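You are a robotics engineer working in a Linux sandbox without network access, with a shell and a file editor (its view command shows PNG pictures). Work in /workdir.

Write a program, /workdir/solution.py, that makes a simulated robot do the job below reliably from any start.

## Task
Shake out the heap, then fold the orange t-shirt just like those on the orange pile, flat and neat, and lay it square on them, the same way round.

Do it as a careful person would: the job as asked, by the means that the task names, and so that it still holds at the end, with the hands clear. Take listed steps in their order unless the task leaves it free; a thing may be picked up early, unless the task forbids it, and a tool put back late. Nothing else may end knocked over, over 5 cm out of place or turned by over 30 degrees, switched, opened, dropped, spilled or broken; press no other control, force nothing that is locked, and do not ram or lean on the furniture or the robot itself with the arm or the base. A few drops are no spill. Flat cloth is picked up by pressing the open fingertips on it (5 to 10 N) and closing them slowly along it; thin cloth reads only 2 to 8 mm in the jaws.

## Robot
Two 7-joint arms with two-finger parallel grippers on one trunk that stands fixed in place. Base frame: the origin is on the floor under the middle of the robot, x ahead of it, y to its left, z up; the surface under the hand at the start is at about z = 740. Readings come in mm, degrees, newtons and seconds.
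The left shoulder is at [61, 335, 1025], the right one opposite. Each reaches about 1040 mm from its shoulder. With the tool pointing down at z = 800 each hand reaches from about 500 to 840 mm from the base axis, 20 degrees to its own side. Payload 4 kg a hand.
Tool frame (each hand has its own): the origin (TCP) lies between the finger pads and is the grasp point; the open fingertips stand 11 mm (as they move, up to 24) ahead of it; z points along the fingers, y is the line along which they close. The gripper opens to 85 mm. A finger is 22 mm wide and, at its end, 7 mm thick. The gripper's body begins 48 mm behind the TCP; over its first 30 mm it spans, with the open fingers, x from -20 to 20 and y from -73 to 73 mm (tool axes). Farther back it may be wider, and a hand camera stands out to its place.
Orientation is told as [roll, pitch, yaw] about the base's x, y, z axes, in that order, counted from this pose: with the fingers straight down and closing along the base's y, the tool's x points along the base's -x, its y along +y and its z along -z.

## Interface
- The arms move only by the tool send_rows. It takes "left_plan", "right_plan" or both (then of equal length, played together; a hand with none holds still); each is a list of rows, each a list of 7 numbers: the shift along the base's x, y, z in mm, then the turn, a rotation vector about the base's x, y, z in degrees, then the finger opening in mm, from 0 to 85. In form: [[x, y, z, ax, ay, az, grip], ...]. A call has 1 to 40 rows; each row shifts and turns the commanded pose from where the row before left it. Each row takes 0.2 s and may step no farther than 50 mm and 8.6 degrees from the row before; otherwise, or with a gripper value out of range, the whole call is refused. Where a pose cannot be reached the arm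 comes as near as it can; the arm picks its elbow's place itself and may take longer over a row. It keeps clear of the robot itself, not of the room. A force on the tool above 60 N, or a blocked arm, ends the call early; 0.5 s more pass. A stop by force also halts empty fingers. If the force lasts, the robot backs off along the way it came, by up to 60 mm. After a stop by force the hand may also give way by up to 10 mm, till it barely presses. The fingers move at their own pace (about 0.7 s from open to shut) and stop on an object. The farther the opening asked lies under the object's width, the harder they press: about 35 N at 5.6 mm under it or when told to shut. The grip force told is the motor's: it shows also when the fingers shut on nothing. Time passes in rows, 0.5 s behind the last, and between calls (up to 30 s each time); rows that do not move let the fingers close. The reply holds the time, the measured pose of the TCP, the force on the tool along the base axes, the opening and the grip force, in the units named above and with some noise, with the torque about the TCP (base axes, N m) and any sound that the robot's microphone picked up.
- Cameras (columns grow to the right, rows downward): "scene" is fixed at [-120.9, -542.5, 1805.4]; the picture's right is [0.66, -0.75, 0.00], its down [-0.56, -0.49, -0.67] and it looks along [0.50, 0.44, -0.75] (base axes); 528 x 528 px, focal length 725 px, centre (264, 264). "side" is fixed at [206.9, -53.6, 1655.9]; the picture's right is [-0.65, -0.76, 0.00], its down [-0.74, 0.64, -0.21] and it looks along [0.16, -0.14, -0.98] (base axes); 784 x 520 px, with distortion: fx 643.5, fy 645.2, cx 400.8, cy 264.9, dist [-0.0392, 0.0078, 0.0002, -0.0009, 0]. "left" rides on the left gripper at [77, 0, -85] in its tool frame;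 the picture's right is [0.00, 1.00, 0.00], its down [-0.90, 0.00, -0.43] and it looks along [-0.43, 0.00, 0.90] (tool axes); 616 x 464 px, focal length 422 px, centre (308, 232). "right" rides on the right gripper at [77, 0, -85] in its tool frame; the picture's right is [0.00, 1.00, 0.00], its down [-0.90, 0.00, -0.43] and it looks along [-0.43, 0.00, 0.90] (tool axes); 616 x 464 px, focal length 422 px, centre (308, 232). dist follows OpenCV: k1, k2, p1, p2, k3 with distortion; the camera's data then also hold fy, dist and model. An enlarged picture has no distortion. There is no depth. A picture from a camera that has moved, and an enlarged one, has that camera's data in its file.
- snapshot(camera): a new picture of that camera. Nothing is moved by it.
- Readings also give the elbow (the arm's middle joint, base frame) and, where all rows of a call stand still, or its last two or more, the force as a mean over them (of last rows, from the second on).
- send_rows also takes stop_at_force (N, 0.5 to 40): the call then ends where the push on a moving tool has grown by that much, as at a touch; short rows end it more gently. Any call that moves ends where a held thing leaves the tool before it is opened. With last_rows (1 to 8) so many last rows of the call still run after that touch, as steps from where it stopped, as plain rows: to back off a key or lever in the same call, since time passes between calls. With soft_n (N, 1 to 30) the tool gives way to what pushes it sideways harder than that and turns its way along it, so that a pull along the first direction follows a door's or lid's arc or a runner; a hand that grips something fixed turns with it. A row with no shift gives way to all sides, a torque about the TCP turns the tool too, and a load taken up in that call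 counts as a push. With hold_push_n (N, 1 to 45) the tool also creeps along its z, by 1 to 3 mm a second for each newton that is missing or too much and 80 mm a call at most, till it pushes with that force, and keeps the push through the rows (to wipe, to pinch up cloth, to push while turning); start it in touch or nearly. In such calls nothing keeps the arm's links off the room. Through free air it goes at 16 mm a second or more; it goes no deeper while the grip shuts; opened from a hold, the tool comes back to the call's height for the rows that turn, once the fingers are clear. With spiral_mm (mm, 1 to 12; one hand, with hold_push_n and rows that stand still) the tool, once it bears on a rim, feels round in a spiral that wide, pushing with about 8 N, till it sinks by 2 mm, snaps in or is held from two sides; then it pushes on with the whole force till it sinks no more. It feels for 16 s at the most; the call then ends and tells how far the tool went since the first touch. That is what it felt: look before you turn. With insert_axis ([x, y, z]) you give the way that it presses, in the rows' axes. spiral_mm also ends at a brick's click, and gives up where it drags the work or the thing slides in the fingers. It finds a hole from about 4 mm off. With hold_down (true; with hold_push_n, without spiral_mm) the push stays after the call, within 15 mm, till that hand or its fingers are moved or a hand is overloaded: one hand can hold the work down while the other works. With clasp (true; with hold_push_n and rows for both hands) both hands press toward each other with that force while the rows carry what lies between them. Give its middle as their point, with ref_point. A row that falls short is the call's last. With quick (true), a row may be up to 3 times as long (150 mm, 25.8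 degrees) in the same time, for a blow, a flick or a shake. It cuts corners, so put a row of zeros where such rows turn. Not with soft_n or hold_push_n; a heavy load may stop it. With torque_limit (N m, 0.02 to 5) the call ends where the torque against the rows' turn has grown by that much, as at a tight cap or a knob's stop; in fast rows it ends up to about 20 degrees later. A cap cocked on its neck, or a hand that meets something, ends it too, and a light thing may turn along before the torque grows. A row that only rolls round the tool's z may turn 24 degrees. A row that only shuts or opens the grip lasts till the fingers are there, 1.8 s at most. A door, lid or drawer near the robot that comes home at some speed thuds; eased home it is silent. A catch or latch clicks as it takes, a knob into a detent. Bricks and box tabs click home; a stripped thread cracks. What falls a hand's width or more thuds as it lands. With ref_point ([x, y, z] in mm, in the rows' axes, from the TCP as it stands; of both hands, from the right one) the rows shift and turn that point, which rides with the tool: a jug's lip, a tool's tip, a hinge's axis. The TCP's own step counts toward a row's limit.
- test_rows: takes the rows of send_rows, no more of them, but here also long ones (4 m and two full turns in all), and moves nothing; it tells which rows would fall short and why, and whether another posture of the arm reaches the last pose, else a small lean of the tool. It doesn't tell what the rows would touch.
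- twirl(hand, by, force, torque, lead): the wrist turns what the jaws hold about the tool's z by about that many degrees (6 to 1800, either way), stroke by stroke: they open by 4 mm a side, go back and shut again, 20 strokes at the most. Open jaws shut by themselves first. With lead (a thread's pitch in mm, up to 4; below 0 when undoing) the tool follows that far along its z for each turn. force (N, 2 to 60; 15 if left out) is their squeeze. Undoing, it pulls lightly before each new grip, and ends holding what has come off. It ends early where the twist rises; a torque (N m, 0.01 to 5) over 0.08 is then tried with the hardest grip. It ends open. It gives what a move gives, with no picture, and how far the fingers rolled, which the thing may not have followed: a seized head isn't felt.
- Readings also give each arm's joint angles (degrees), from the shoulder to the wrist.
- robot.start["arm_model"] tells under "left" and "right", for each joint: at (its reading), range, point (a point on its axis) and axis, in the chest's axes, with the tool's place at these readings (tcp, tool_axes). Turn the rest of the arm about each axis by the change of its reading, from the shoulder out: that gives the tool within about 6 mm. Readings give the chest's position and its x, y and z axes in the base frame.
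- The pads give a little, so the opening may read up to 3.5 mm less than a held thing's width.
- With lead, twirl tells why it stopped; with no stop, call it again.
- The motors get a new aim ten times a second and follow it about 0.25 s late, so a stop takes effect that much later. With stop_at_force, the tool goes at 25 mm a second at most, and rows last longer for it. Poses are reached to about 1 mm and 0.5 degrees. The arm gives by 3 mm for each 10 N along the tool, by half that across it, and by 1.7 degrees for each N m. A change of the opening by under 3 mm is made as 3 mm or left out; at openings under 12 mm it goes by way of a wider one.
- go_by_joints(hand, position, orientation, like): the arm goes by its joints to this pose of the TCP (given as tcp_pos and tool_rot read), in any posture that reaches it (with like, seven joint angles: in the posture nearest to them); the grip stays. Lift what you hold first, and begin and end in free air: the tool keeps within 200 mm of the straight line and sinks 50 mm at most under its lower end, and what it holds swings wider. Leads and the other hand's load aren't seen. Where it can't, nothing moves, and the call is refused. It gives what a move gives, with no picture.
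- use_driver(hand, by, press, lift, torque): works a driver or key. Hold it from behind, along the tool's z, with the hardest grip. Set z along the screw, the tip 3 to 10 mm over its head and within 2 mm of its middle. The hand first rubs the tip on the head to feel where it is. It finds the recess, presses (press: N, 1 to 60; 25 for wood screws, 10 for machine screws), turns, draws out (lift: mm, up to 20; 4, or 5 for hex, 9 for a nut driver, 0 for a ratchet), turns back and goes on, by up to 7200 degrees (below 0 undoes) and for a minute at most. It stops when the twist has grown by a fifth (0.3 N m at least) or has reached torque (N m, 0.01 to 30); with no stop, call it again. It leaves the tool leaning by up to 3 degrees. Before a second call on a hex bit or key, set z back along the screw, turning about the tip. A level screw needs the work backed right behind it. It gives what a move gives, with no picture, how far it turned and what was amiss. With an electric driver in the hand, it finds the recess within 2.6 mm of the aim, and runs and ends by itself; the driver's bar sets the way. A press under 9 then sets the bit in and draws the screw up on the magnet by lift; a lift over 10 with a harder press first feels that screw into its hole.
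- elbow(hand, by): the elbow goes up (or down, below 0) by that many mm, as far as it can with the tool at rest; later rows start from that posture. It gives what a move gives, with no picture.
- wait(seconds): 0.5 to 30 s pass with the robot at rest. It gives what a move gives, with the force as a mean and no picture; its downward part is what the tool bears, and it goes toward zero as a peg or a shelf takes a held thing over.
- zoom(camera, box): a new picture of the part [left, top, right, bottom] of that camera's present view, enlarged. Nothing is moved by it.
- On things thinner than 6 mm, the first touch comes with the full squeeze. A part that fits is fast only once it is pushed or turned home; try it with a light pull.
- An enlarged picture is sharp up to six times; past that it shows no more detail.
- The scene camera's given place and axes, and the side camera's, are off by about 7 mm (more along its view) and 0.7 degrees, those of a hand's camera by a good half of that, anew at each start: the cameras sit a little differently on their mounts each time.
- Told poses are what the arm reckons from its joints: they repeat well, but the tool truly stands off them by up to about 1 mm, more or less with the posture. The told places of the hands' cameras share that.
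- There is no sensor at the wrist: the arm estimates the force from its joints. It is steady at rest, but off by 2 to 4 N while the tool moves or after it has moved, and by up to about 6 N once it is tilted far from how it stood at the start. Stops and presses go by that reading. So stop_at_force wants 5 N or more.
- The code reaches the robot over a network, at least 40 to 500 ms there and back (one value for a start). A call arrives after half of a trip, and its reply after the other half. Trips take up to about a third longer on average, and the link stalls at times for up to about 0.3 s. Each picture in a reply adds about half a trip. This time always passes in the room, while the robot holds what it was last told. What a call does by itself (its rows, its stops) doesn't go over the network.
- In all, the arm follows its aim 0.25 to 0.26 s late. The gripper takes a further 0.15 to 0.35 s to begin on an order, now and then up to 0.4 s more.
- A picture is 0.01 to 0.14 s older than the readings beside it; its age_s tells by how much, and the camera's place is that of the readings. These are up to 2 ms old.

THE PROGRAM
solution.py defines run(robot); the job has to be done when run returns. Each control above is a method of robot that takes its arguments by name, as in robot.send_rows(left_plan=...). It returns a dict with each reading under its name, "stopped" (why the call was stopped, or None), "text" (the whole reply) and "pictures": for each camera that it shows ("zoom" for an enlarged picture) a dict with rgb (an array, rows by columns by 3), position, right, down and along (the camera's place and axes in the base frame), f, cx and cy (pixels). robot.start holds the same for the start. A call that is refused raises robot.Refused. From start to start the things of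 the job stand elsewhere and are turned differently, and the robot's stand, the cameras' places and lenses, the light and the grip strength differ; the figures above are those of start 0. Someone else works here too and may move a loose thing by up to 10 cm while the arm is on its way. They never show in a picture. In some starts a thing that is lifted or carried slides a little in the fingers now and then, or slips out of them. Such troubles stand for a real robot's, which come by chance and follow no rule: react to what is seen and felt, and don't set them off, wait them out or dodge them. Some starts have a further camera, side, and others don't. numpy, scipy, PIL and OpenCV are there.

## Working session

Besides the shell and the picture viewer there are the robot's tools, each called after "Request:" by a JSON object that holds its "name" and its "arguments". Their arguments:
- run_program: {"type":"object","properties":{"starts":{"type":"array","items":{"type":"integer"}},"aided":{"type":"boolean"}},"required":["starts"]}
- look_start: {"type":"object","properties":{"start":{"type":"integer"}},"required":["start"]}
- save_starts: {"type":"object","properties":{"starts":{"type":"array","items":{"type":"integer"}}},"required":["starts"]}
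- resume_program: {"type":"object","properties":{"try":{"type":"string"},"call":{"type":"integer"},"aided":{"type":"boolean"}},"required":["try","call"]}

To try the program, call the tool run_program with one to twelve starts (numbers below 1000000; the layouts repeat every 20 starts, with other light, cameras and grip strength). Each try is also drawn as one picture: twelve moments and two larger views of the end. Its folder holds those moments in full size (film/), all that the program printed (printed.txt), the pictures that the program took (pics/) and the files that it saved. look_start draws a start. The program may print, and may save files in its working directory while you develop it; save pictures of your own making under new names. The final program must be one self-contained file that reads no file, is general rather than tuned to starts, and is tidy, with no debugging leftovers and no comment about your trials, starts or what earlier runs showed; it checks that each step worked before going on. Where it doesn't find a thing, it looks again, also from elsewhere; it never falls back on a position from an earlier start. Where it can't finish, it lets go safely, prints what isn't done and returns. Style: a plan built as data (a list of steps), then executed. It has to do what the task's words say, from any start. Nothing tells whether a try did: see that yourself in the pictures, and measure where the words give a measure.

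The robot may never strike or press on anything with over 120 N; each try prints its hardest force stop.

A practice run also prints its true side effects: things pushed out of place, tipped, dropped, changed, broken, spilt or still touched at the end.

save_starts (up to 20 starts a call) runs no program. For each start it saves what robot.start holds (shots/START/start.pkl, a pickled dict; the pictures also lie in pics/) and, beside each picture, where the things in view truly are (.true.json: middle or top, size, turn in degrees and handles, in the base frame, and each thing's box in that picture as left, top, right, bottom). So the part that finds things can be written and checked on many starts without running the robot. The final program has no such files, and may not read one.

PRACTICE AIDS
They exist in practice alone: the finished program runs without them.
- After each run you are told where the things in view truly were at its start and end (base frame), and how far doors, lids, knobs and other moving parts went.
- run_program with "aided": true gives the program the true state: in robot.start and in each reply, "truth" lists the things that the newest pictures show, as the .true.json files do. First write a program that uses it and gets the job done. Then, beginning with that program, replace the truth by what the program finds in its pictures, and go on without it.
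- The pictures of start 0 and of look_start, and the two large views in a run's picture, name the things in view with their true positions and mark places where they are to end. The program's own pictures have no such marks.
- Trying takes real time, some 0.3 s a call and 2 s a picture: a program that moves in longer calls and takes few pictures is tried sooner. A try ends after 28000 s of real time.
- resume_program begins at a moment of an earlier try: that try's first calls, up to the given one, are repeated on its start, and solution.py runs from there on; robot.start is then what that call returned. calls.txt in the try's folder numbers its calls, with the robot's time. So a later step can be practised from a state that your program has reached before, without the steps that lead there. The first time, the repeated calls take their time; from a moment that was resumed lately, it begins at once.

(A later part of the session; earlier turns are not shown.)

View /workdir/dev/all_scene.jpg

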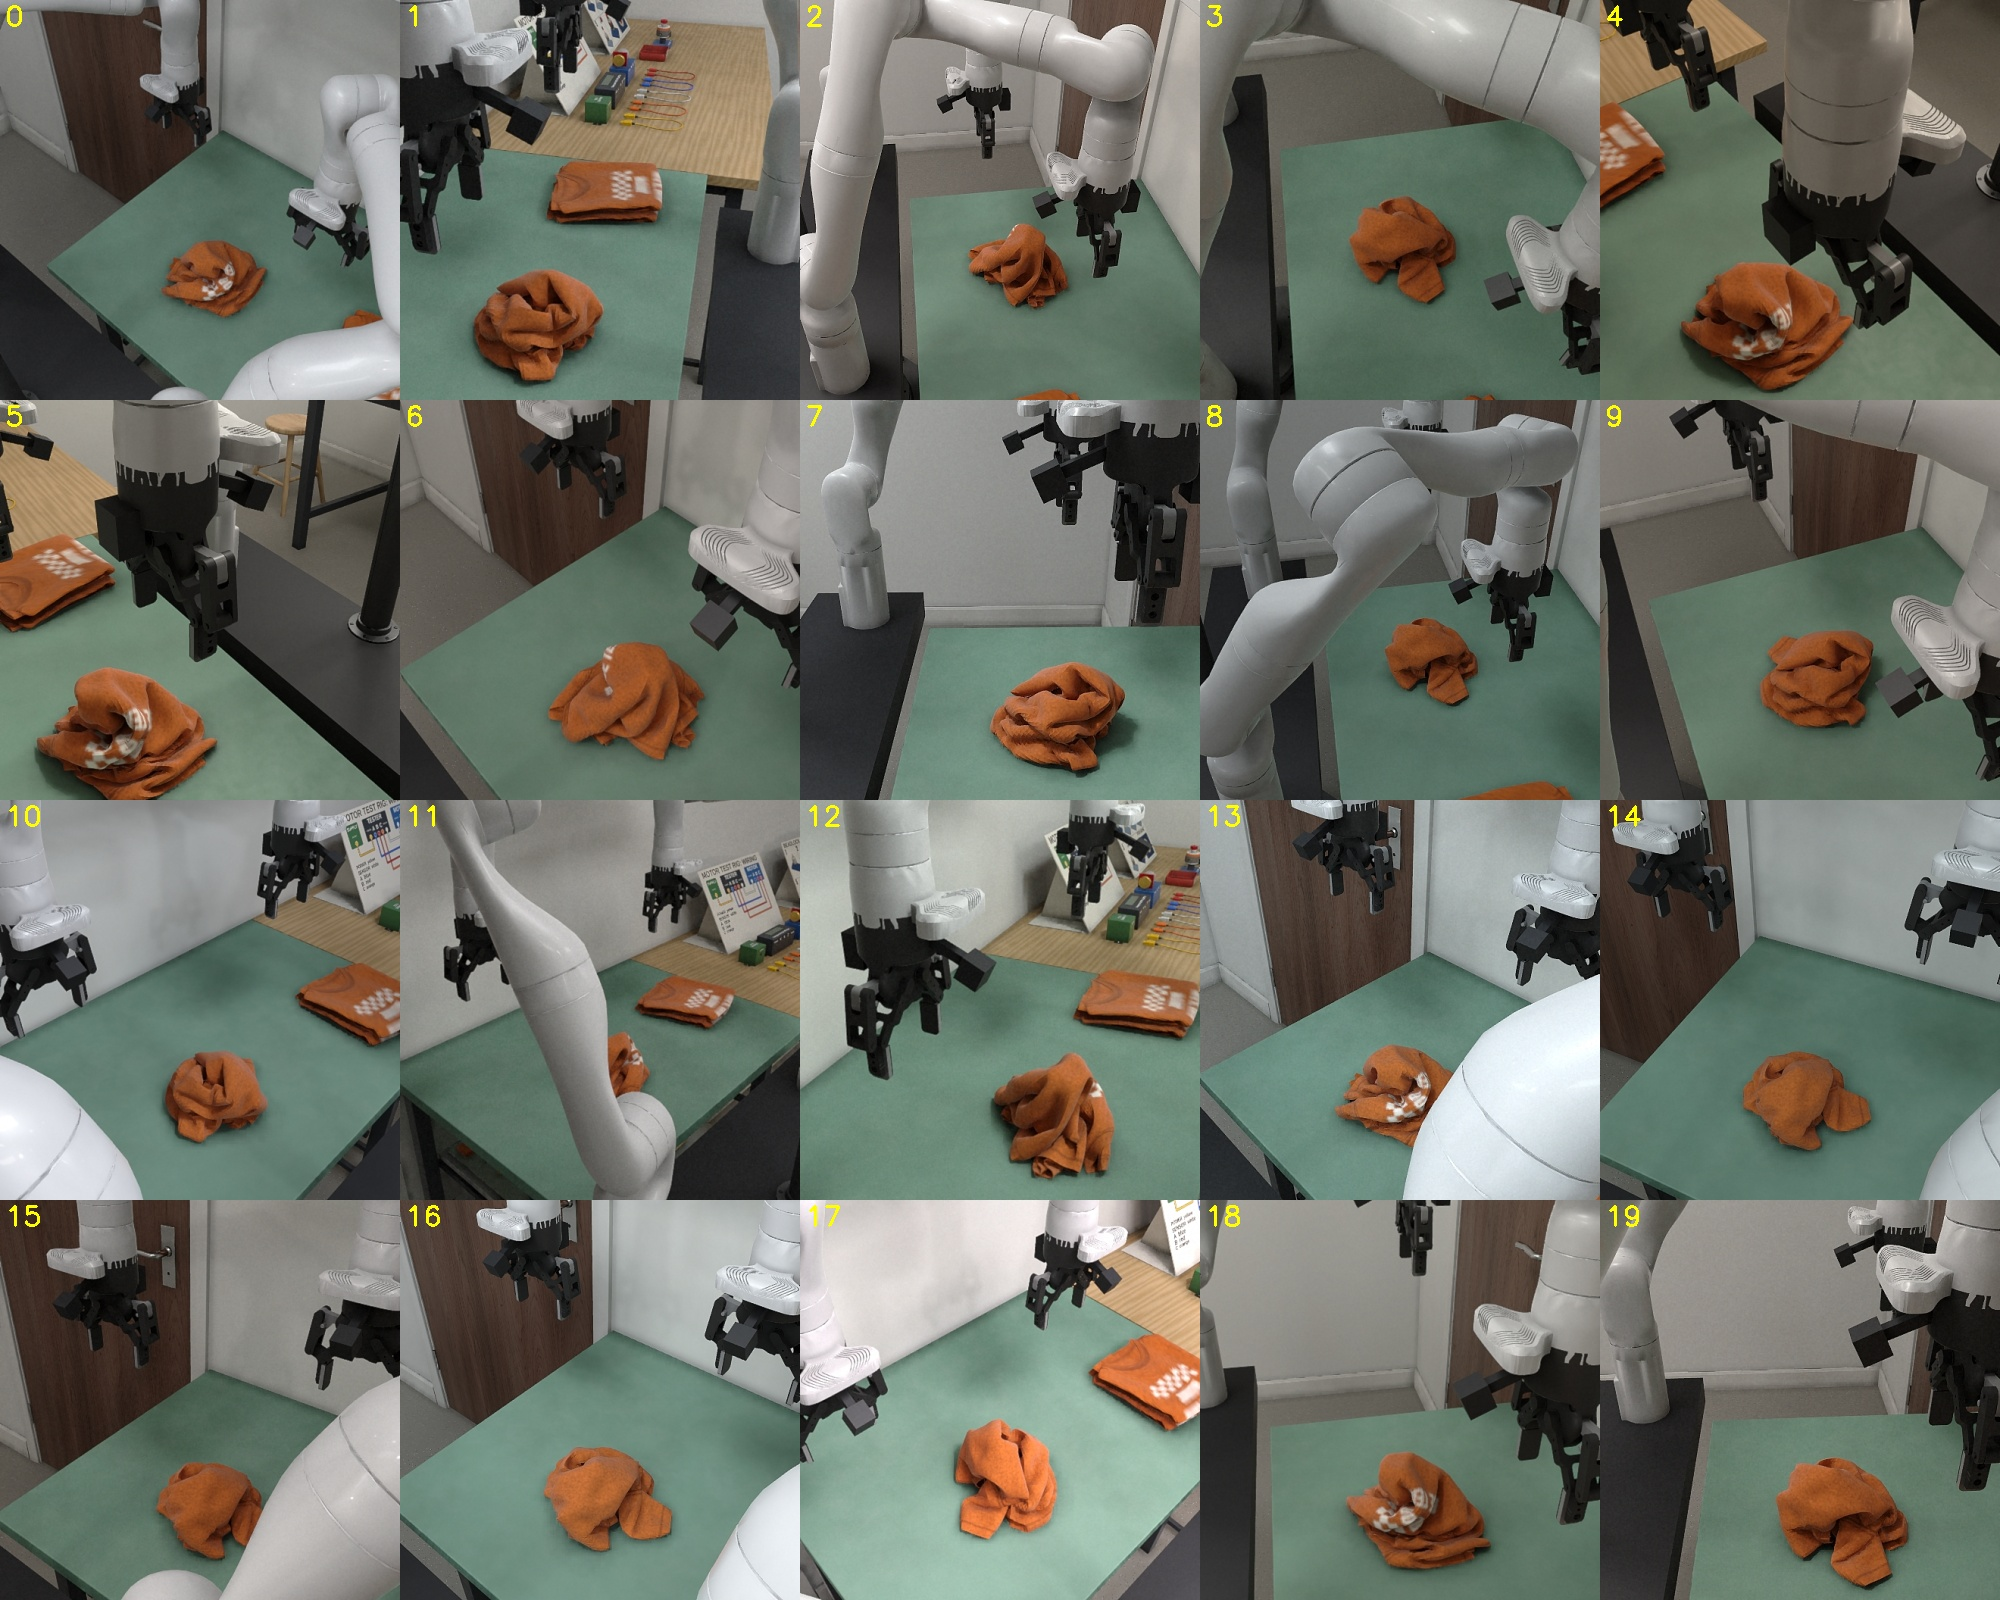

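View /workdir/dev/all_side.jpg

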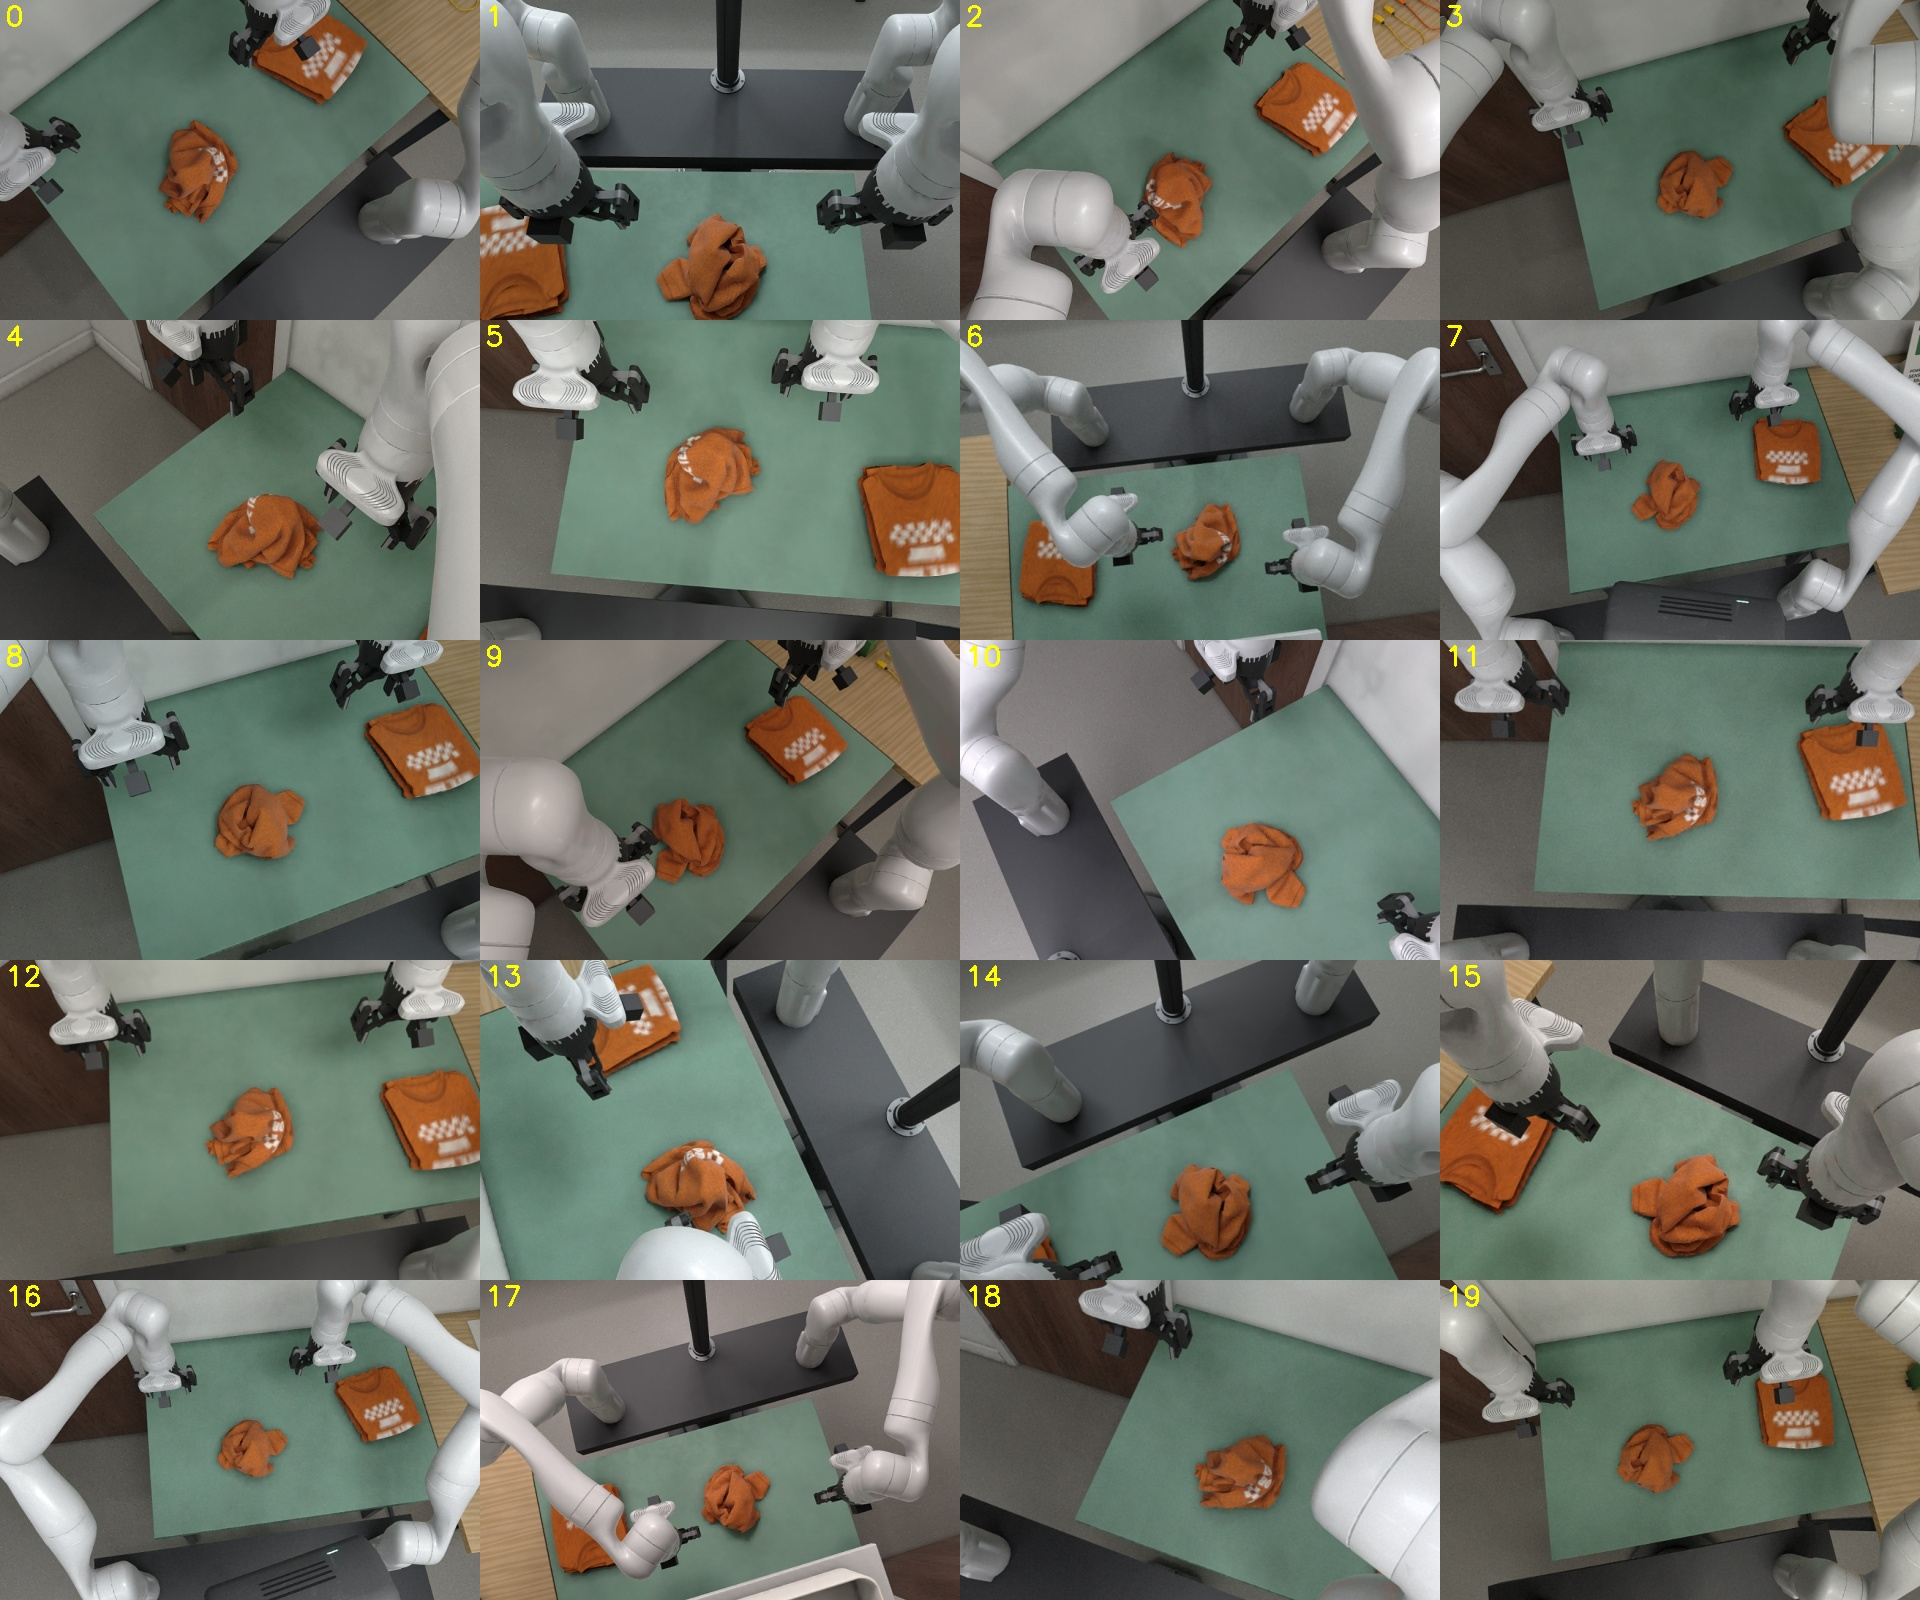

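View /workdir/dev/o.jpg

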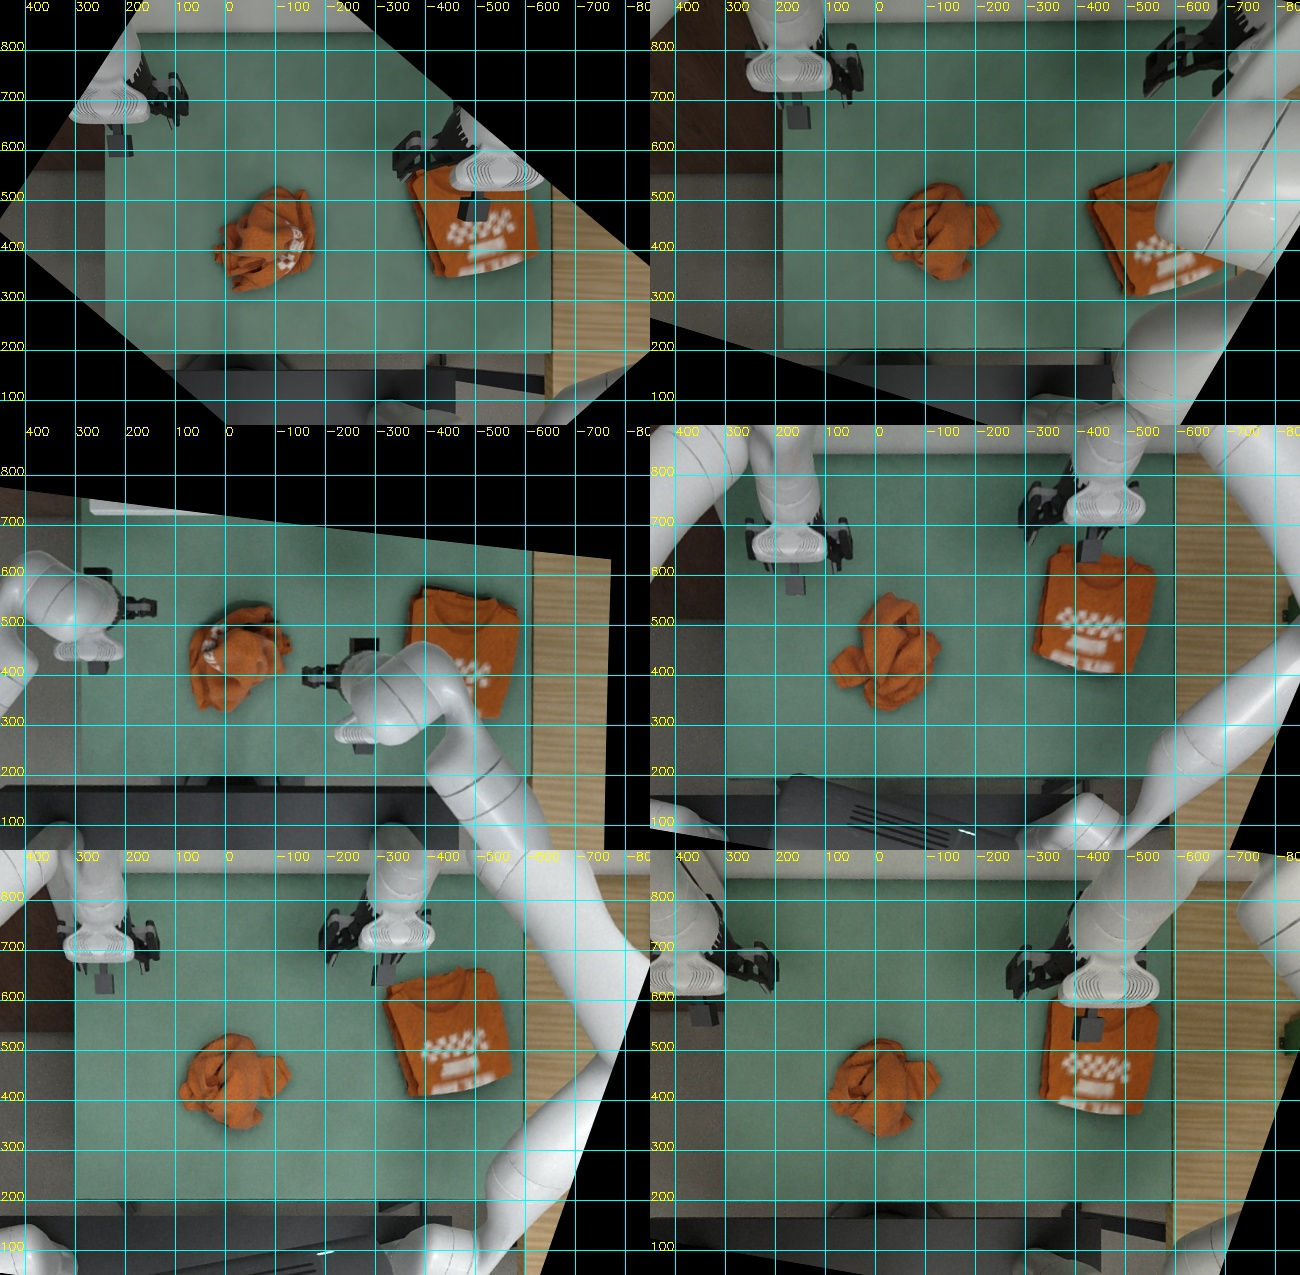

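```bash
cd /workdir; cat > dev/base0.py <<'E'
import time, pickle
import numpy as np, cv2
from scipy.spatial.transform import Rotation as Rot
DOWN=np.diag([-1.,1.,-1.])
def ori(roll=0,pitch=0,yaw=0): return Rot.from_euler('xyz',[roll,pitch,yaw],degrees=True).as_matrix()@DOWN
class Bot:
    def __init__(s,robot):
        s.r=robot; s.last=robot.start; s.grip={h:float(np.clip(robot.start[h+'_grip_width'],0,85)) for h in('left','right')}; s.n=0; s.t0=time.time()
        for h in s.grip:
            if s.grip[h]<20: s.grip[h]=0
    def pos(s,h): return np.array(s.last[h+'_tcp_pos'],float)
    def rot(s,h): return ori(*s.last[h+'_tool_rot'])
    def note(s,tag):
        L=s.last
        print(f"{tag} t={L['t']} real={time.time()-s.t0:.0f} stop={L['stopped']} pics={list(L.get('pictures',{}))}",*[f"\n    {h[0]} {L[h+'_tcp_pos']} {L[h+'_tool_rot']} F{L[h+'_force']} w{L[h+'_grip_width']} j{L[h+'_joint angles']}" for h in('left','right')],flush=True)
    def send(s,**k):
        s.last=s.r.send_rows(**k); s.note('rows'); return s.last
    def move(s,left=None,right=None,step=45,turn=8,n=None,tail=0,**k):
        tg={h:t for h,t in(('left',left),('right',right)) if t is not None}
        D={}
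        for h,t in tg.items():
            p=s.pos(h) if t[0] is None else np.array(t[0],float)
            R=s.rot(h) if len(t)<2 or t[1] is None else t[1]
            if len(t)>2: s.grip[h]=t[2]
            D[h]=np.r_[p-s.pos(h),Rot.from_matrix(R@s.rot(h).T).as_rotvec(degrees=True)]
        if n is None: n=int(max(1,*[np.ceil(max(np.linalg.norm(d[:3])/step,np.linalg.norm(d[3:])/turn)) for d in D.values()]))
        return s.send(**{h+'_plan':[[*map(float,d/n),s.grip[h]]]*n+[[0]*6+[s.grip[h]]]*tail for h,d in D.items()},**k)
    def snap(s,cam,name=None,box=None):
        r=s.r.snapshot(camera=cam) if box is None else s.r.zoom(camera=cam,box=box)
        c=r['pictures'][cam if box is None else 'zoom']
        s.n+=1
        if name:
            pickle.dump((c,r.get('truth')),open(f'{name}.pkl','wb')); cv2.imwrite(f'{name}.png',c['rgb'][:,:,::-1])
        print('snap',cam,name,c['rgb'].shape,f"real={time.time()-s.t0:.0f}",flush=True)
        return c
E
cat > dev/e1.py <<'E'
def run(robot):
    b=Bot(robot)
    print(robot.start['truth'])
    r=b.move(left=([400,50,1250],ori(0,20,0)),right=([420,-490,950],ori(0,25,0)))
    print(r['text']); print({k:(v if k!='pictures' else list(v)) for k,v in r.items() if k!='text'})
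    b.snap('left','a_table'); b.snap('right','a_pile')
    b.snap('right','a_pilez',[150,60,470,300])
    b.move(left=([450,50,1250],ori(0,-65,0)),right=([470,-290,820],ori(0,-35,-90)))
    b.snap('left','a_wall'); b.snap('right','a_pileside')
    b.snap('right','a_pilesidez',[108,60,508,360])
    b.move(left=([450,150,1250],ori(0,-65,-40)),right=([420,-88,950],ori(0,0,0)))
    b.snap('left','a_wall2')
    b.move(left=([400,300,1100],ori(0,-55,-90)),right=([420,-88,790],None),stop_at_force=10)
    b.move(right=(None,None,0))
    b.move(right=([420,-150,1350],None),step=30)
    b.snap('left','a_hang'); 
    print(b.last['truth'])
    b.last=robot.wait(seconds=5); b.note('wait')
    b.snap('left','a_hang2'); 
E
cat dev/base0.py dev/e1.py > solution.py
```

```text
(no output)
```

Request:
{"name": "run_program", "arguments": {"starts": [0], "aided": true}}

```text
start 0: the program ran to its end; ended at 37 s after 16 calls; force stops 0; side effects: club tee is still touched; picture: runs/002_start0/film.png
truly, at the start (base frame, mm): orange t-shirt middle [418.0, -88.0, 775.0], its own corners (two of the hem, then the upper outer ends) [[499.0, -92.0, 742.0], [423.0, -111.0, 741.0], [401.0, 10.0, 741.0], [479.0, -161.0, 743.0]], the middle of its top edge [327.0, -35.0, 741.0], 17% lying open; folded orange t-shirt middle [473.0, -492.0, 771.0], turned -75.0 degrees; folded orange t-shirt middle [483.0, -479.0, 750.0], turned -77.0 degrees
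truly, at the end (base frame, mm): orange t-shirt middle [415.0, -144.0, 1201.0], its own corners (two of the hem, then the upper outer ends) [[480.0, -131.0, 1103.0], [427.0, -149.0, 1173.0], [389.0, -123.0, 1130.0], [447.0, -179.0, 1037.0]], the middle of its top edge [305.0, -123.0, 1172.0], 12% lying open
6, 3) real=1
snap right a_pile (464, 616, 3) real=2
snap right a_pilez (464, 616, 3) real=3
rows t=6.7 real=4 stop=None pics=[] 
    l [450.2, 50.2, 1250.2] [-0.1, -65.2, 0.0] F[0.4, 1.5, -1.8] w85.3 j[42.5, -0.3, -25.6, 102.3, 67.9, 65.2, 87.7] 
    r [469.1, -290.1, 821.5] [0.1, -34.9, -90.5] F[1.0, 0.6, -1.6] w85.3 j[11.6, 46.0, -25.0, 102.0, 50.6, 69.2, 23.2]
snap left a_wall (464, 616, 3) real=5
snap right a_pileside (464, 616, 3) real=6
snap right a_pilesidez (464, 616, 3) real=6
rows t=10.7 real=7 stop=None pics=[] 
    l [450.2, 149.4, 1249.8] [0.5, -64.7, -40.7] F[1.6, 1.0, 0.0] w85.3 j[81.6, -35.3, 38.2, 117.2, 36.6, 28.1, 162.8] 
    r [419.9, -88.6, 950.3] [0.0, -0.4, 0.5] F[1.3, 1.4, -1.6] w85.3 j[-6.9, 39.0, -67.8, 95.9, 38.2, 71.4, 111.1]
snap left a_wall2 (464, 616, 3) real=8
rows t=20.2 real=23 stop=None pics=[] 
    l [405.3, 282.5, 1117.2] [0.1, -56.1, -84.0] F[1.4, 2.5, 0.3] w85.3 j[144.2, -96.5, 3.4, 103.5, 58.4, 117.4, 175.1] 
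    r [420.1, -87.7, 789.6] [-0.1, -0.3, 0.3] F[-0.9, -0.1, 0.3] w85.3 j[0.7, 51.5, -53.8, 107.0, 54.2, 51.5, 98.5]
rows t=23.6 real=42 stop=None pics=[] 
    l [405.3, 282.5, 1117.2] [0.1, -56.1, -84.0] F[1.3, 2.4, 0.3] w85.3 j[144.2, -96.5, 3.4, 103.5, 58.4, 117.4, 175.1] 
    r [420.3, -87.5, 789.9] [-0.1, -0.1, 0.4] F[0.6, 1.2, 3.1] w15.3 j[0.6, 51.6, -53.9, 106.7, 53.9, 51.8, 98.9]
rows t=30.6 real=86 stop=None pics=[] 
    l [405.3, 282.5, 1117.2] [0.1, -56.1, -84.0] F[1.1, 2.5, -0.1] w85.3 j[144.2, -96.5, 3.4, 103.5, 58.4, 117.4, 175.1] 
    r [418.1, -143.1, 1271.1] [0.7, -1.3, 0.4] F[0.8, 2.4, -0.3] w15.0 j[34.3, 16.6, 12.4, 44.5, -4.2, 117.7, 156.0]
snap left a_hang (464, 616, 3) real=88
[{'name': 'orange t-shirt', 'centre': [415.0, -145.0, 1201.0], 'corners': [[302.0, -106.0, 1180.0], [340.0, -204.0, 1136.0], [513.0, -153.0, 1102.0], [487.0, -78.0, 1132.0]], 'top_z': 1305.0, 'own_corners': [[475.0, -127.0, 1103.0], [426.0, -150.0, 1174.0], [388.0, -124.0, 1131.0], [447.0, -183.0, 1037.0]], 'lies_open': 0.12, 'neck': [306.0, -121.0, 1172.0]}, {'name': 'shirt basket', 'centre': [712.0, -123.0, 1485.0], 'size': [300.0, 230.0, 90.0], 'yaw': -90.0, 'tilt': 0, 'foot_top_z': [1440.0, 1530.0]}]
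wait t=36.6 real=114 stop=None pics=[] 
    l [405.3, 282.5, 1117.2] [0.1, -56.1, -84.0] F[1.1, 2.6, -0.1] w85.3 j[144.2, -96.5, 3.4, 103.5, 58.4, 117.4, 175.1] 
    r [418.2, -143.0, 1271.0] [0.7, -1.3, 0.4] F[0.5, 2.8, -0.8] w15.0 j[34.3, 16.6, 12.4, 44.6, -4.2, 117.7, 156.0]
snap left a_hang2 (464, 616, 3) real=116
```

```bash
cd /workdir; ls -R runs/002_start0 | head -50; head -c 3500 runs/002_start0/printed.txt; cat runs/002_start0/calls.txt
cat > dev/mont.py <<'E'
import sys, cv2, numpy as np, os
def mont(files,out='/workdir/dev/o.jpg',cols=3,w=616,h=None):
    ims=[]
    for f in files:
        im=cv2.imread(f) if isinstance(f,str) else f
        if h is None: h=int(w*im.shape[0]/im.shape[1])
        k=min(w/im.shape[1],h/im.shape[0]); t=cv2.resize(im,None,fx=k,fy=k,interpolation=cv2.INTER_AREA)[:h,:w]
        o=np.zeros((h,w,3),np.uint8); o[:t.shape[0],:t.shape[1]]=t
        if isinstance(f,str): cv2.putText(o,os.path.basename(f)[:-4],(4,14),0,.5,(0,255,255),1)
        ims.append(o)
    while len(ims)%cols: ims.append(np.zeros((h,w,3),np.uint8))
    cv2.imwrite(out,np.vstack([np.hstack(ims[i:i+cols]) for i in range(0,len(ims),cols)]),[cv2.IMWRITE_JPEG_QUALITY,90])
if __name__=='__main__':
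    mont(sys.argv[3:],cols=int(sys.argv[1]),w=int(sys.argv[2]))
E
python3 dev/mont.py 3 600 $(find runs/002_start0 -name 'a_*.png' | sort)
```

```text
runs/002_start0:
a_hang.pkl
a_hang.png
a_hang2.pkl
a_hang2.png
a_pile.pkl
a_pile.png
a_pileside.pkl
a_pileside.png
a_pilesidez.pkl
a_pilesidez.png
a_pilez.pkl
a_pilez.png
a_table.pkl
a_table.png
a_wall.pkl
a_wall.png
a_wall2.pkl
a_wall2.png
calls.txt
film
film.png
pics
printed.txt
solution.py

runs/002_start0/film:
00_0s.png
01_0s.png
02_7s.png
03_7s.png
04_20s.png
05_20s.png
06_31s.png
07_31s.png
08_37s.png
09_37s.png
10_37s.png
11_37s.png

runs/002_start0/pics:
000_left.json
000_left.png
000_right.json
000_right.png
000_scene.json
000_scene.png
000_side.json
000_side.png
002_left.json
[{'name': 'orange t-shirt', 'centre': [418.0, -88.0, 775.0], 'corners': [[320.0, -22.0, 750.0], [380.0, -173.0, 750.0], [527.0, -155.0, 744.0], [447.0, 12.0, 746.0]], 'top_z': 868.0, 'own_corners': [[499.0, -92.0, 742.0], [423.0, -111.0, 741.0], [401.0, 10.0, 741.0], [479.0, -161.0, 743.0]], 'lies_open': 0.17, 'neck': [327.0, -35.0, 741.0]}, {'name': 'folded orange t-shirt', 'centre': [473.0, -492.0, 771.0], 'size': [215.0, 244.0, 21.0], 'yaw': -75.0, 'tilt': 0, 'foot_top_z': [761.0, 781.0]}, {'name': 'folded orange t-shirt', 'centre': [483.0, -479.0, 750.0], 'size': [215.0, 244.0, 21.0], 'yaw': -77.0, 'tilt': 0, 'foot_top_z': [738.0, 762.0]}]
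rows t=2.4 real=1 stop=None pics=[] 
    l [444.8, 67.7, 1169.8] [0.0, 13.1, 0.1] F[1.1, 2.1, -0.3] w85.3 j[22.7, 33.4, -18.8, 40.6, 2.2, 117.7, 141.3] 
    r [427.8, -438.1, 975.3] [0.2, 17.8, 0.0] F[-0.6, 0.2, -0.5] w85.3 j[-52.5, 51.0, -80.1, 86.4, 41.6, 100.1, 151.1]
t: 2.4
left_tcp_pos: [444.8, 67.7, 1169.8]
left_tool_rot: [0.0, 13.1, 0.1]
left_force: [1.1, 2.1, -0.3]
left_wrist_torque: [-0.27, 0.17, -0.03]
left_grip_width: 85.3
left_grasp_force: 0.0
left_joint angles: [22.7, 33.4, -18.8, 40.6, 2.2, 117.7, 141.3]
left_elbow: [274.0, 246.9, 1377.1]
left hand out of reach, approached as far as the arm can: row 5 (row 5: joint 6 at its end (1 is at the shoulder); short by 15.0 mm and 1.0 degrees)
right_tcp_pos: [427.8, -438.1, 975.3]
right_tool_rot: [0.2, 17.8, 0.0]
right_force: [-0.6, 0.2, -0.5]
right_wrist_torque: [-0.08, -0.05, 0.09]
right_grip_width: 85.3
right_grasp_force: 0.1
right_joint angles: [-52.5, 51.0, -80.1, 86.4, 41.6, 100.1, 151.1]
right_elbow: [248.0, -592.9, 1295.0]
left joints allow a turn about the tool's z of: [30.0, -320.0]
right joints allow a turn about the tool's z of: [360.0, -40.0]
chest position: [0.1, 0.1, 1024.7]
chest axes: [[1.0, 0.0, 0.0], [0.0, 1.0, 0.0], [0.0, 0.0, 1.0]]
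{'stopped': None, 't': 2.4, 'left_tcp_pos': [444.8, 67.7, 1169.8], 'left_tool_rot': [0.0, 13.1, 0.1], 'left_force': [1.1, 2.1, -0.3], 'left_wrist_torque': [-0.27, 0.17, -0.03], 'left_grip_width': 85.3, 'left_grasp_force': 0.0, 'left_joint angles': [22.7, 33.4, -18.8, 40.6, 2.2, 117.7, 141.3], 'left_elbow': [274.0, 246.9, 1377.1], 'left hand out of reach, approached as far as the arm can': 'row 5 (row 5: joint 6 at its end (1 is at the shoulder); short by 15.0 mm and 1.0 degrees)', 'right_tcp_pos': [427.8, -438.1, 975.3], 'right_tool_rot': [0.2, 17.8, 0.0], 'right_force': [-0.6, 0.2, -0.5], 'right_wrist_torque': [-0.08, -0.05, 0.09], 'right_grip_width': 85.3, 'right_grasp_force': 0.1, 'right_joint angles': [-52.5, 51.0, -80.1, 86.4, 41.6, 100.1, 151.1], 'right_elbow': [248.0, -592.9, 1295.0], "left joints allow a turn about the tool's z of": [30.0, -320.0], "right joints allow a turn about the tool's z of": [360.0, -40.0], 'chest position': [0.1, 0.1, 1024.7], 'chest axes': [[1.0, 0.0, 0.0], [0.0, 1.0, 0.0], [0.0, 0.0, 1.0]], 'truth': [{'name': 'orange t-shirt', 'centre': [418.0, -88.0, 775.0], 'corners': [[320.0, -22.0, 750.0], [380.0, -173.0, 750.0], [527.0, -155.0, 744.0], [447.0, 12.0, 746.0]], 'top_z': 868.0, 'own_corners': [[499.0, -92.0, 742.0], [423.0, -111.0, 741.0], [401.0, 10.0, 741.0], [479.0, -161.0, 743.0]], 'lies_open': 0.17, 'neck': [327.0, -35.0, 741.0]}, {'name': 'folded orange t-shirt', 'centre': [473.0, -492.0, 771.0], 'size': [215.0, 244.0, 21.0], 'yaw': -75.0, 'tilt': 0, 'foot_top_z': [761.0, 781.0]}, {'name': 'folded orange t-shirt', 'centre': [483.0, -479.0, 750.0], 'size1 2.4 s send_rows
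2 2.6 s snapshot
3 2.9 s snapshot
4 3.2 s zoom
5 6.7 s send_rows
6 6.9 s snapshot
7 7.2 s snapshot
8 7.5 s zoom
9 10.7 s send_rows
10 10.9 s snapshot
11 20.2 s send_rows
12 23.6 s send_rows
13 30.6 s send_rows
14 30.8 s snapshot
15 36.6 s wait
16 36.8 s snapshot
```

View /workdir/dev/o.jpg

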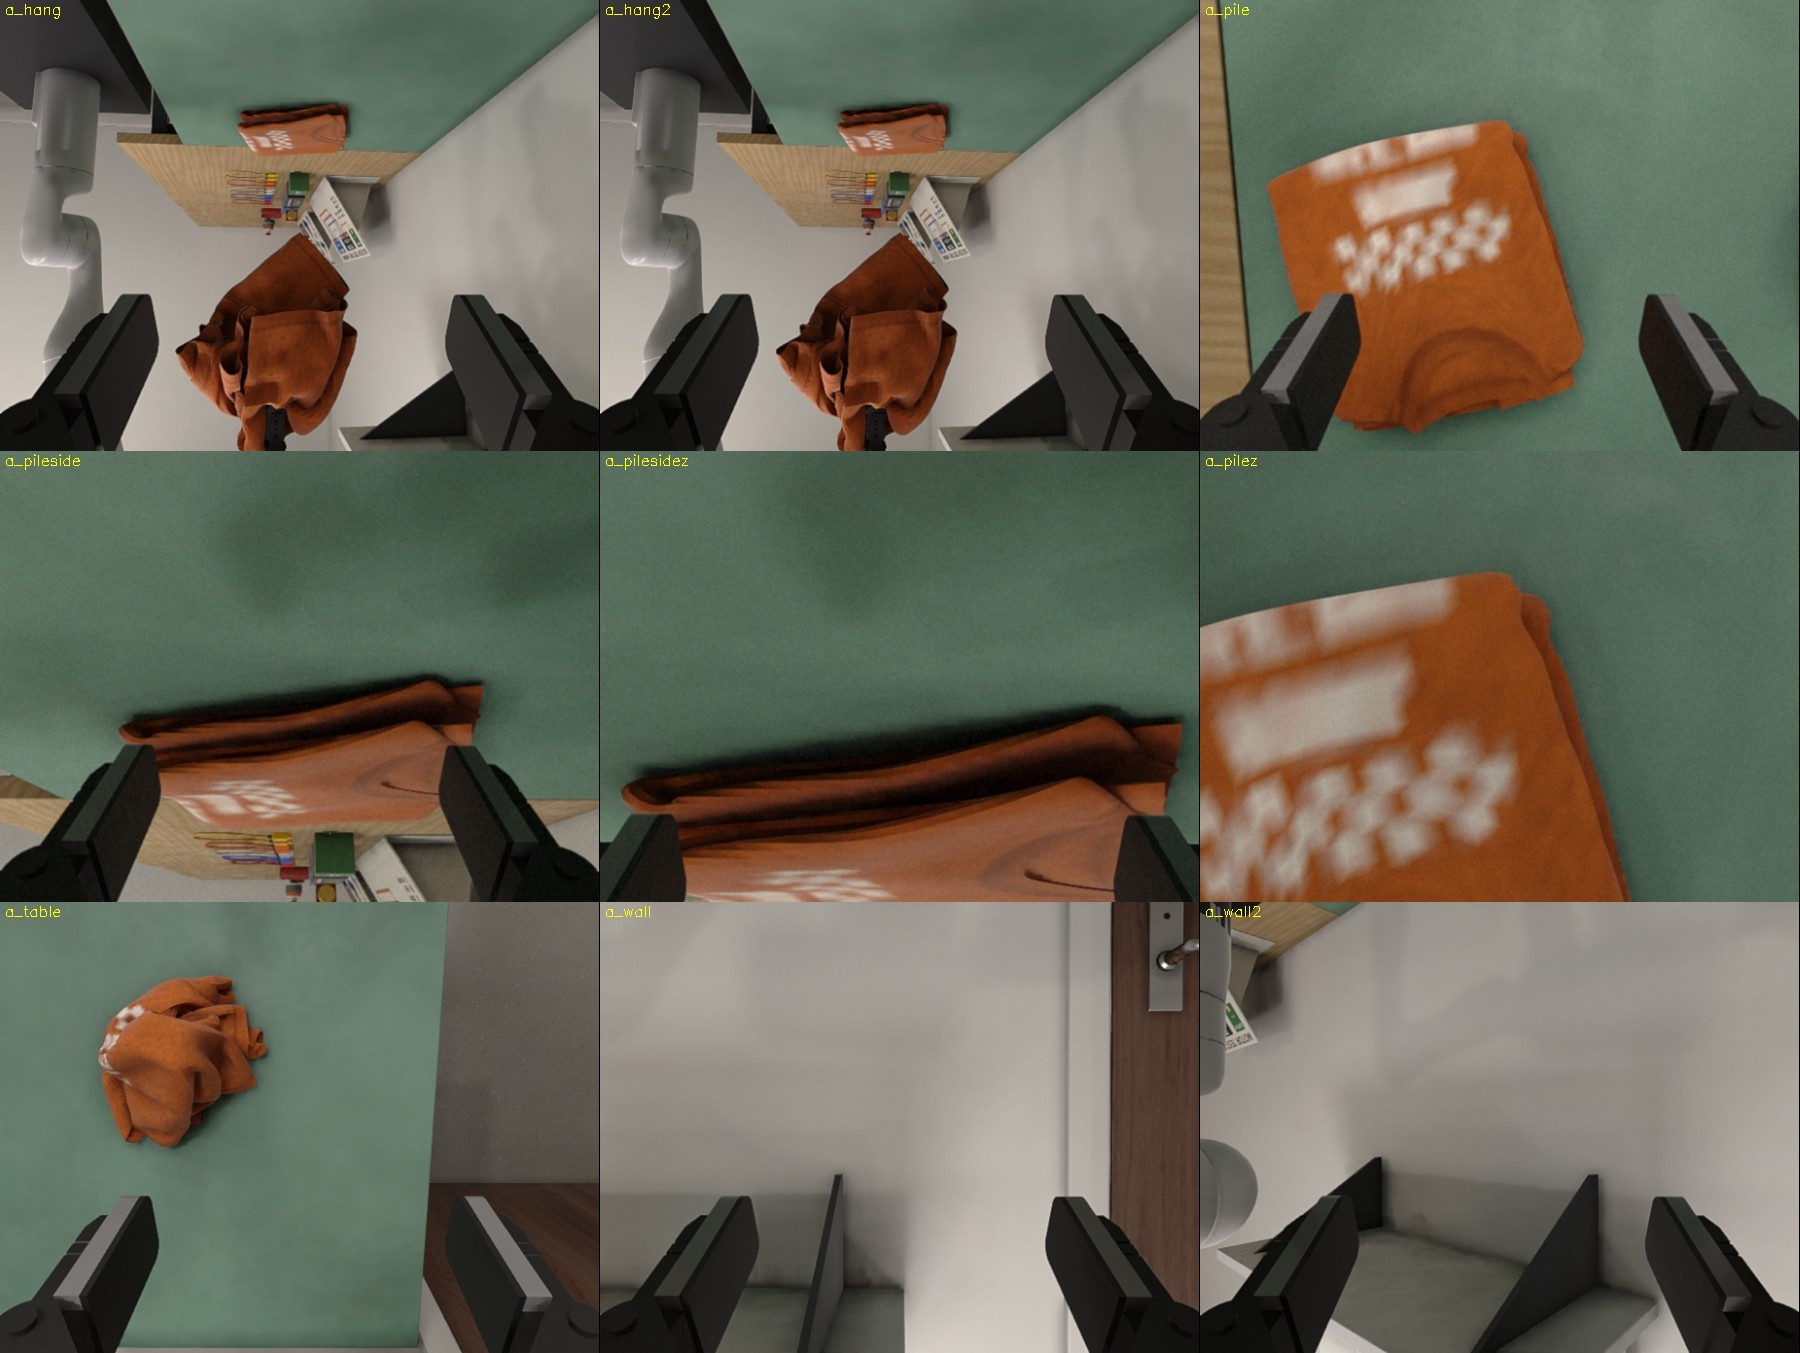

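```bash
cd /workdir; cat > dev/kin.py <<'E'
import pickle, numpy as np
from scipy.spatial.transform import Rotation as Rot
DOWN=np.diag([-1.,1.,-1.])
def ori(roll=0,pitch=0,yaw=0): return Rot.from_euler('xyz',[roll,pitch,yaw],degrees=True).as_matrix()@DOWN
S=pickle.load(open('/workdir/shots/0/start.pkl','rb'))
class Arm:
    def __init__(s,h,st=S):
        m=st['arm_model'][h]; s.at=np.array(m['at']); s.rng=np.array(m['range']); c=np.array(st['chest position'])
        s.pt=np.array(m['point'])+c; s.ax=np.array(m['axis']); s.ax/=np.linalg.norm(s.ax,axis=1)[:,None]; s.tcp=np.array(m['tcp'])+c; s.R=np.array(m['tool_axes']).T
    def fk(s,q):
        R=np.eye(3); t=np.zeros(3); P=[];A=[]
        for i in range(7):
            p=R@s.pt[i]+t; a=R@s.ax[i]; P.append(p);A.append(a)
            Q=Rot.from_rotvec(a*np.radians(q[i]-s.at[i])).as_matrix()
            R=Q@R; t=Q@(t-p)+p
        return R@s.tcp+t,R@s.R,np.array(P),np.array(A)
    def ik(s,p,R,q,it=80):
        q=np.array(q,float)
        for _ in range(it):
            c,C,P,A=s.fk(q)
            e=np.r_[np.array(p)-c,300*Rot.from_matrix(R@C.T).as_rotvec()]
            if np.linalg.norm(e)<.5: break
            J=np.vstack([np.cross(A,c-P).T,300*A.T])
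            m=np.minimum(q-s.rng[:,0],s.rng[:,1]-q); w=np.clip(m/25,.02,1)
            e2=e*min(1,80/np.linalg.norm(e))
            dq=w*(J.T@np.linalg.solve((J*w)@J.T+100*np.eye(6),e2))
            q=np.clip(q+np.degrees(dq),s.rng[:,0],s.rng[:,1])
        return q,np.linalg.norm(e)
def ray(c,u,v):
    d=np.array(c['along'])+np.array(c['right'])*(u-c['cx'])/c['f']+np.array(c['down'])*(v-c['cy'])/c['f']; return np.array(c['position']),d
def hit(c,u,v,ax,val):
    o,d=ray(c,u,v); return o+d*(val-o[ax])/d[ax]
E
cat > dev/t.py <<'E'
import sys; sys.path.insert(0,'dev')
from kin import *
np.set_printoptions(precision=0,suppress=True)
L=lambda n:pickle.load(open(f'runs/002_start0/{n}.pkl','rb'))[0]
k=616/600
c=L('a_wall'); 
for uv in[(238,273),(243,388),(304,388)]: print(hit(c,uv[0]*k,uv[1]*k,0,850))
c=L('a_wall2')
for uv in[(395,273),(397,388),(180,255),(181,322),(457,392)]: print(hit(c,uv[0]*k,uv[1]*k,0,850))
print(hit(c,17*k,348*k,2,1420))
c=L('a_hang'); print(hit(c,338*k,431*k,2,1420),hit(c,360*k,439*k,2,1420))
A=Arm('left'); p,R,P,_=A.fk([42.5, -0.3, -25.6, 102.3, 67.9, 65.2, 87.7]); print(p,P)
for h,sg in(('left',1),('right',-1)):
  A=Arm(h)
  for name,p,R in[('high',[400,0,1480],ori(-90*sg,0,0)),('high2',[400,0,1480],ori(-60*sg,0,0)),('look',[560,0,1280],ori(0,25,180*sg)),('look',[560,100*sg,1280],ori(0,25,180*sg)),('look',[500,0,1280],ori(0,25,90*sg))]:
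    q,e=A.ik(p,R,A.at); print(h,name,q,round(e,1),A.fk(q)[2][[3,5]].ravel())
E
python3 dev/t.py; python3 - <<'E'
import json,glob
for f in glob.glob('/workdir/shots/*/pics/*.true.json'):
    for t in json.load(open(f))['things']:
        if 't-shirt' not in t['name'] and ('basket' in t['name'] or 'shelf' in t['name']): print(f,t)
E
```

```text
[ 850.  -27. 1279.]
[ 850.  -21. 1422.]
[ 850.   55. 1422.]
[ 850.  -27. 1278.]
[ 850.  -24. 1426.]
[ 850. -506. 1277.]
[ 850. -503. 1413.]
[ 850.   52. 1411.]
[ 586. -581. 1420.]
[ 582. -568. 1420.] [ 619. -515. 1420.]
[ 450.   50. 1250.] [[  60.  330.  896.]
 [  64.  334. 1025.]
 [  67.  340. 1235.]
 [  60.  338. 1445.]
 [ 131.  146. 1402.]
 [ 169.   50. 1380.]
 [ 321.   50. 1309.]]
left high [-51.  11. -68.  78. -78.  75. 172.] 0.0 [ 100.  394. 1439.  400.  310. 1480.]
left high2 [-12.  19. -49.  34. -34.  95. 134.] 0.0 [ 187.  364. 1424.  400.  268. 1635.]
left look [ 43.  36.   5.  15.  13. 109. -32.] 0.1 [ 248.  165. 1363.  429.    0. 1560.]
left look [ 32.  22.   0.  41.  13.  96. -28.] 0.0 [ 195.  252. 1415.  429.  100. 1561.]
left look [ 20.  33. -19.  22. -11. 111.  50.] 0.4 [ 278.  259. 1378.  500.  131. 1560.]
right high [ -44.   46. -120.   78.   -5.   41.  132.] 0.1 [ 265. -546. 1322.  400. -309. 1480.]
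right high2 [-17.  30. -97.  34.   7.  91. 120.] 0.0 [ 250. -402. 1394.  400. -268. 1635.]
right look [ 37.  38. -32.  14.  44. 111. -37.] 0.3 [ 268. -180. 1358.  429.   -0. 1560.]
right look [ 14.  26. -41.  40.  36. 100. -37.] 0.1 [ 234. -292. 1406.  429. -100. 1561.]
right look [ 14.  37. -55.  22.  17. 111.  43.] 0.4 [ 304. -279. 1364.  500. -131. 1560.]
```

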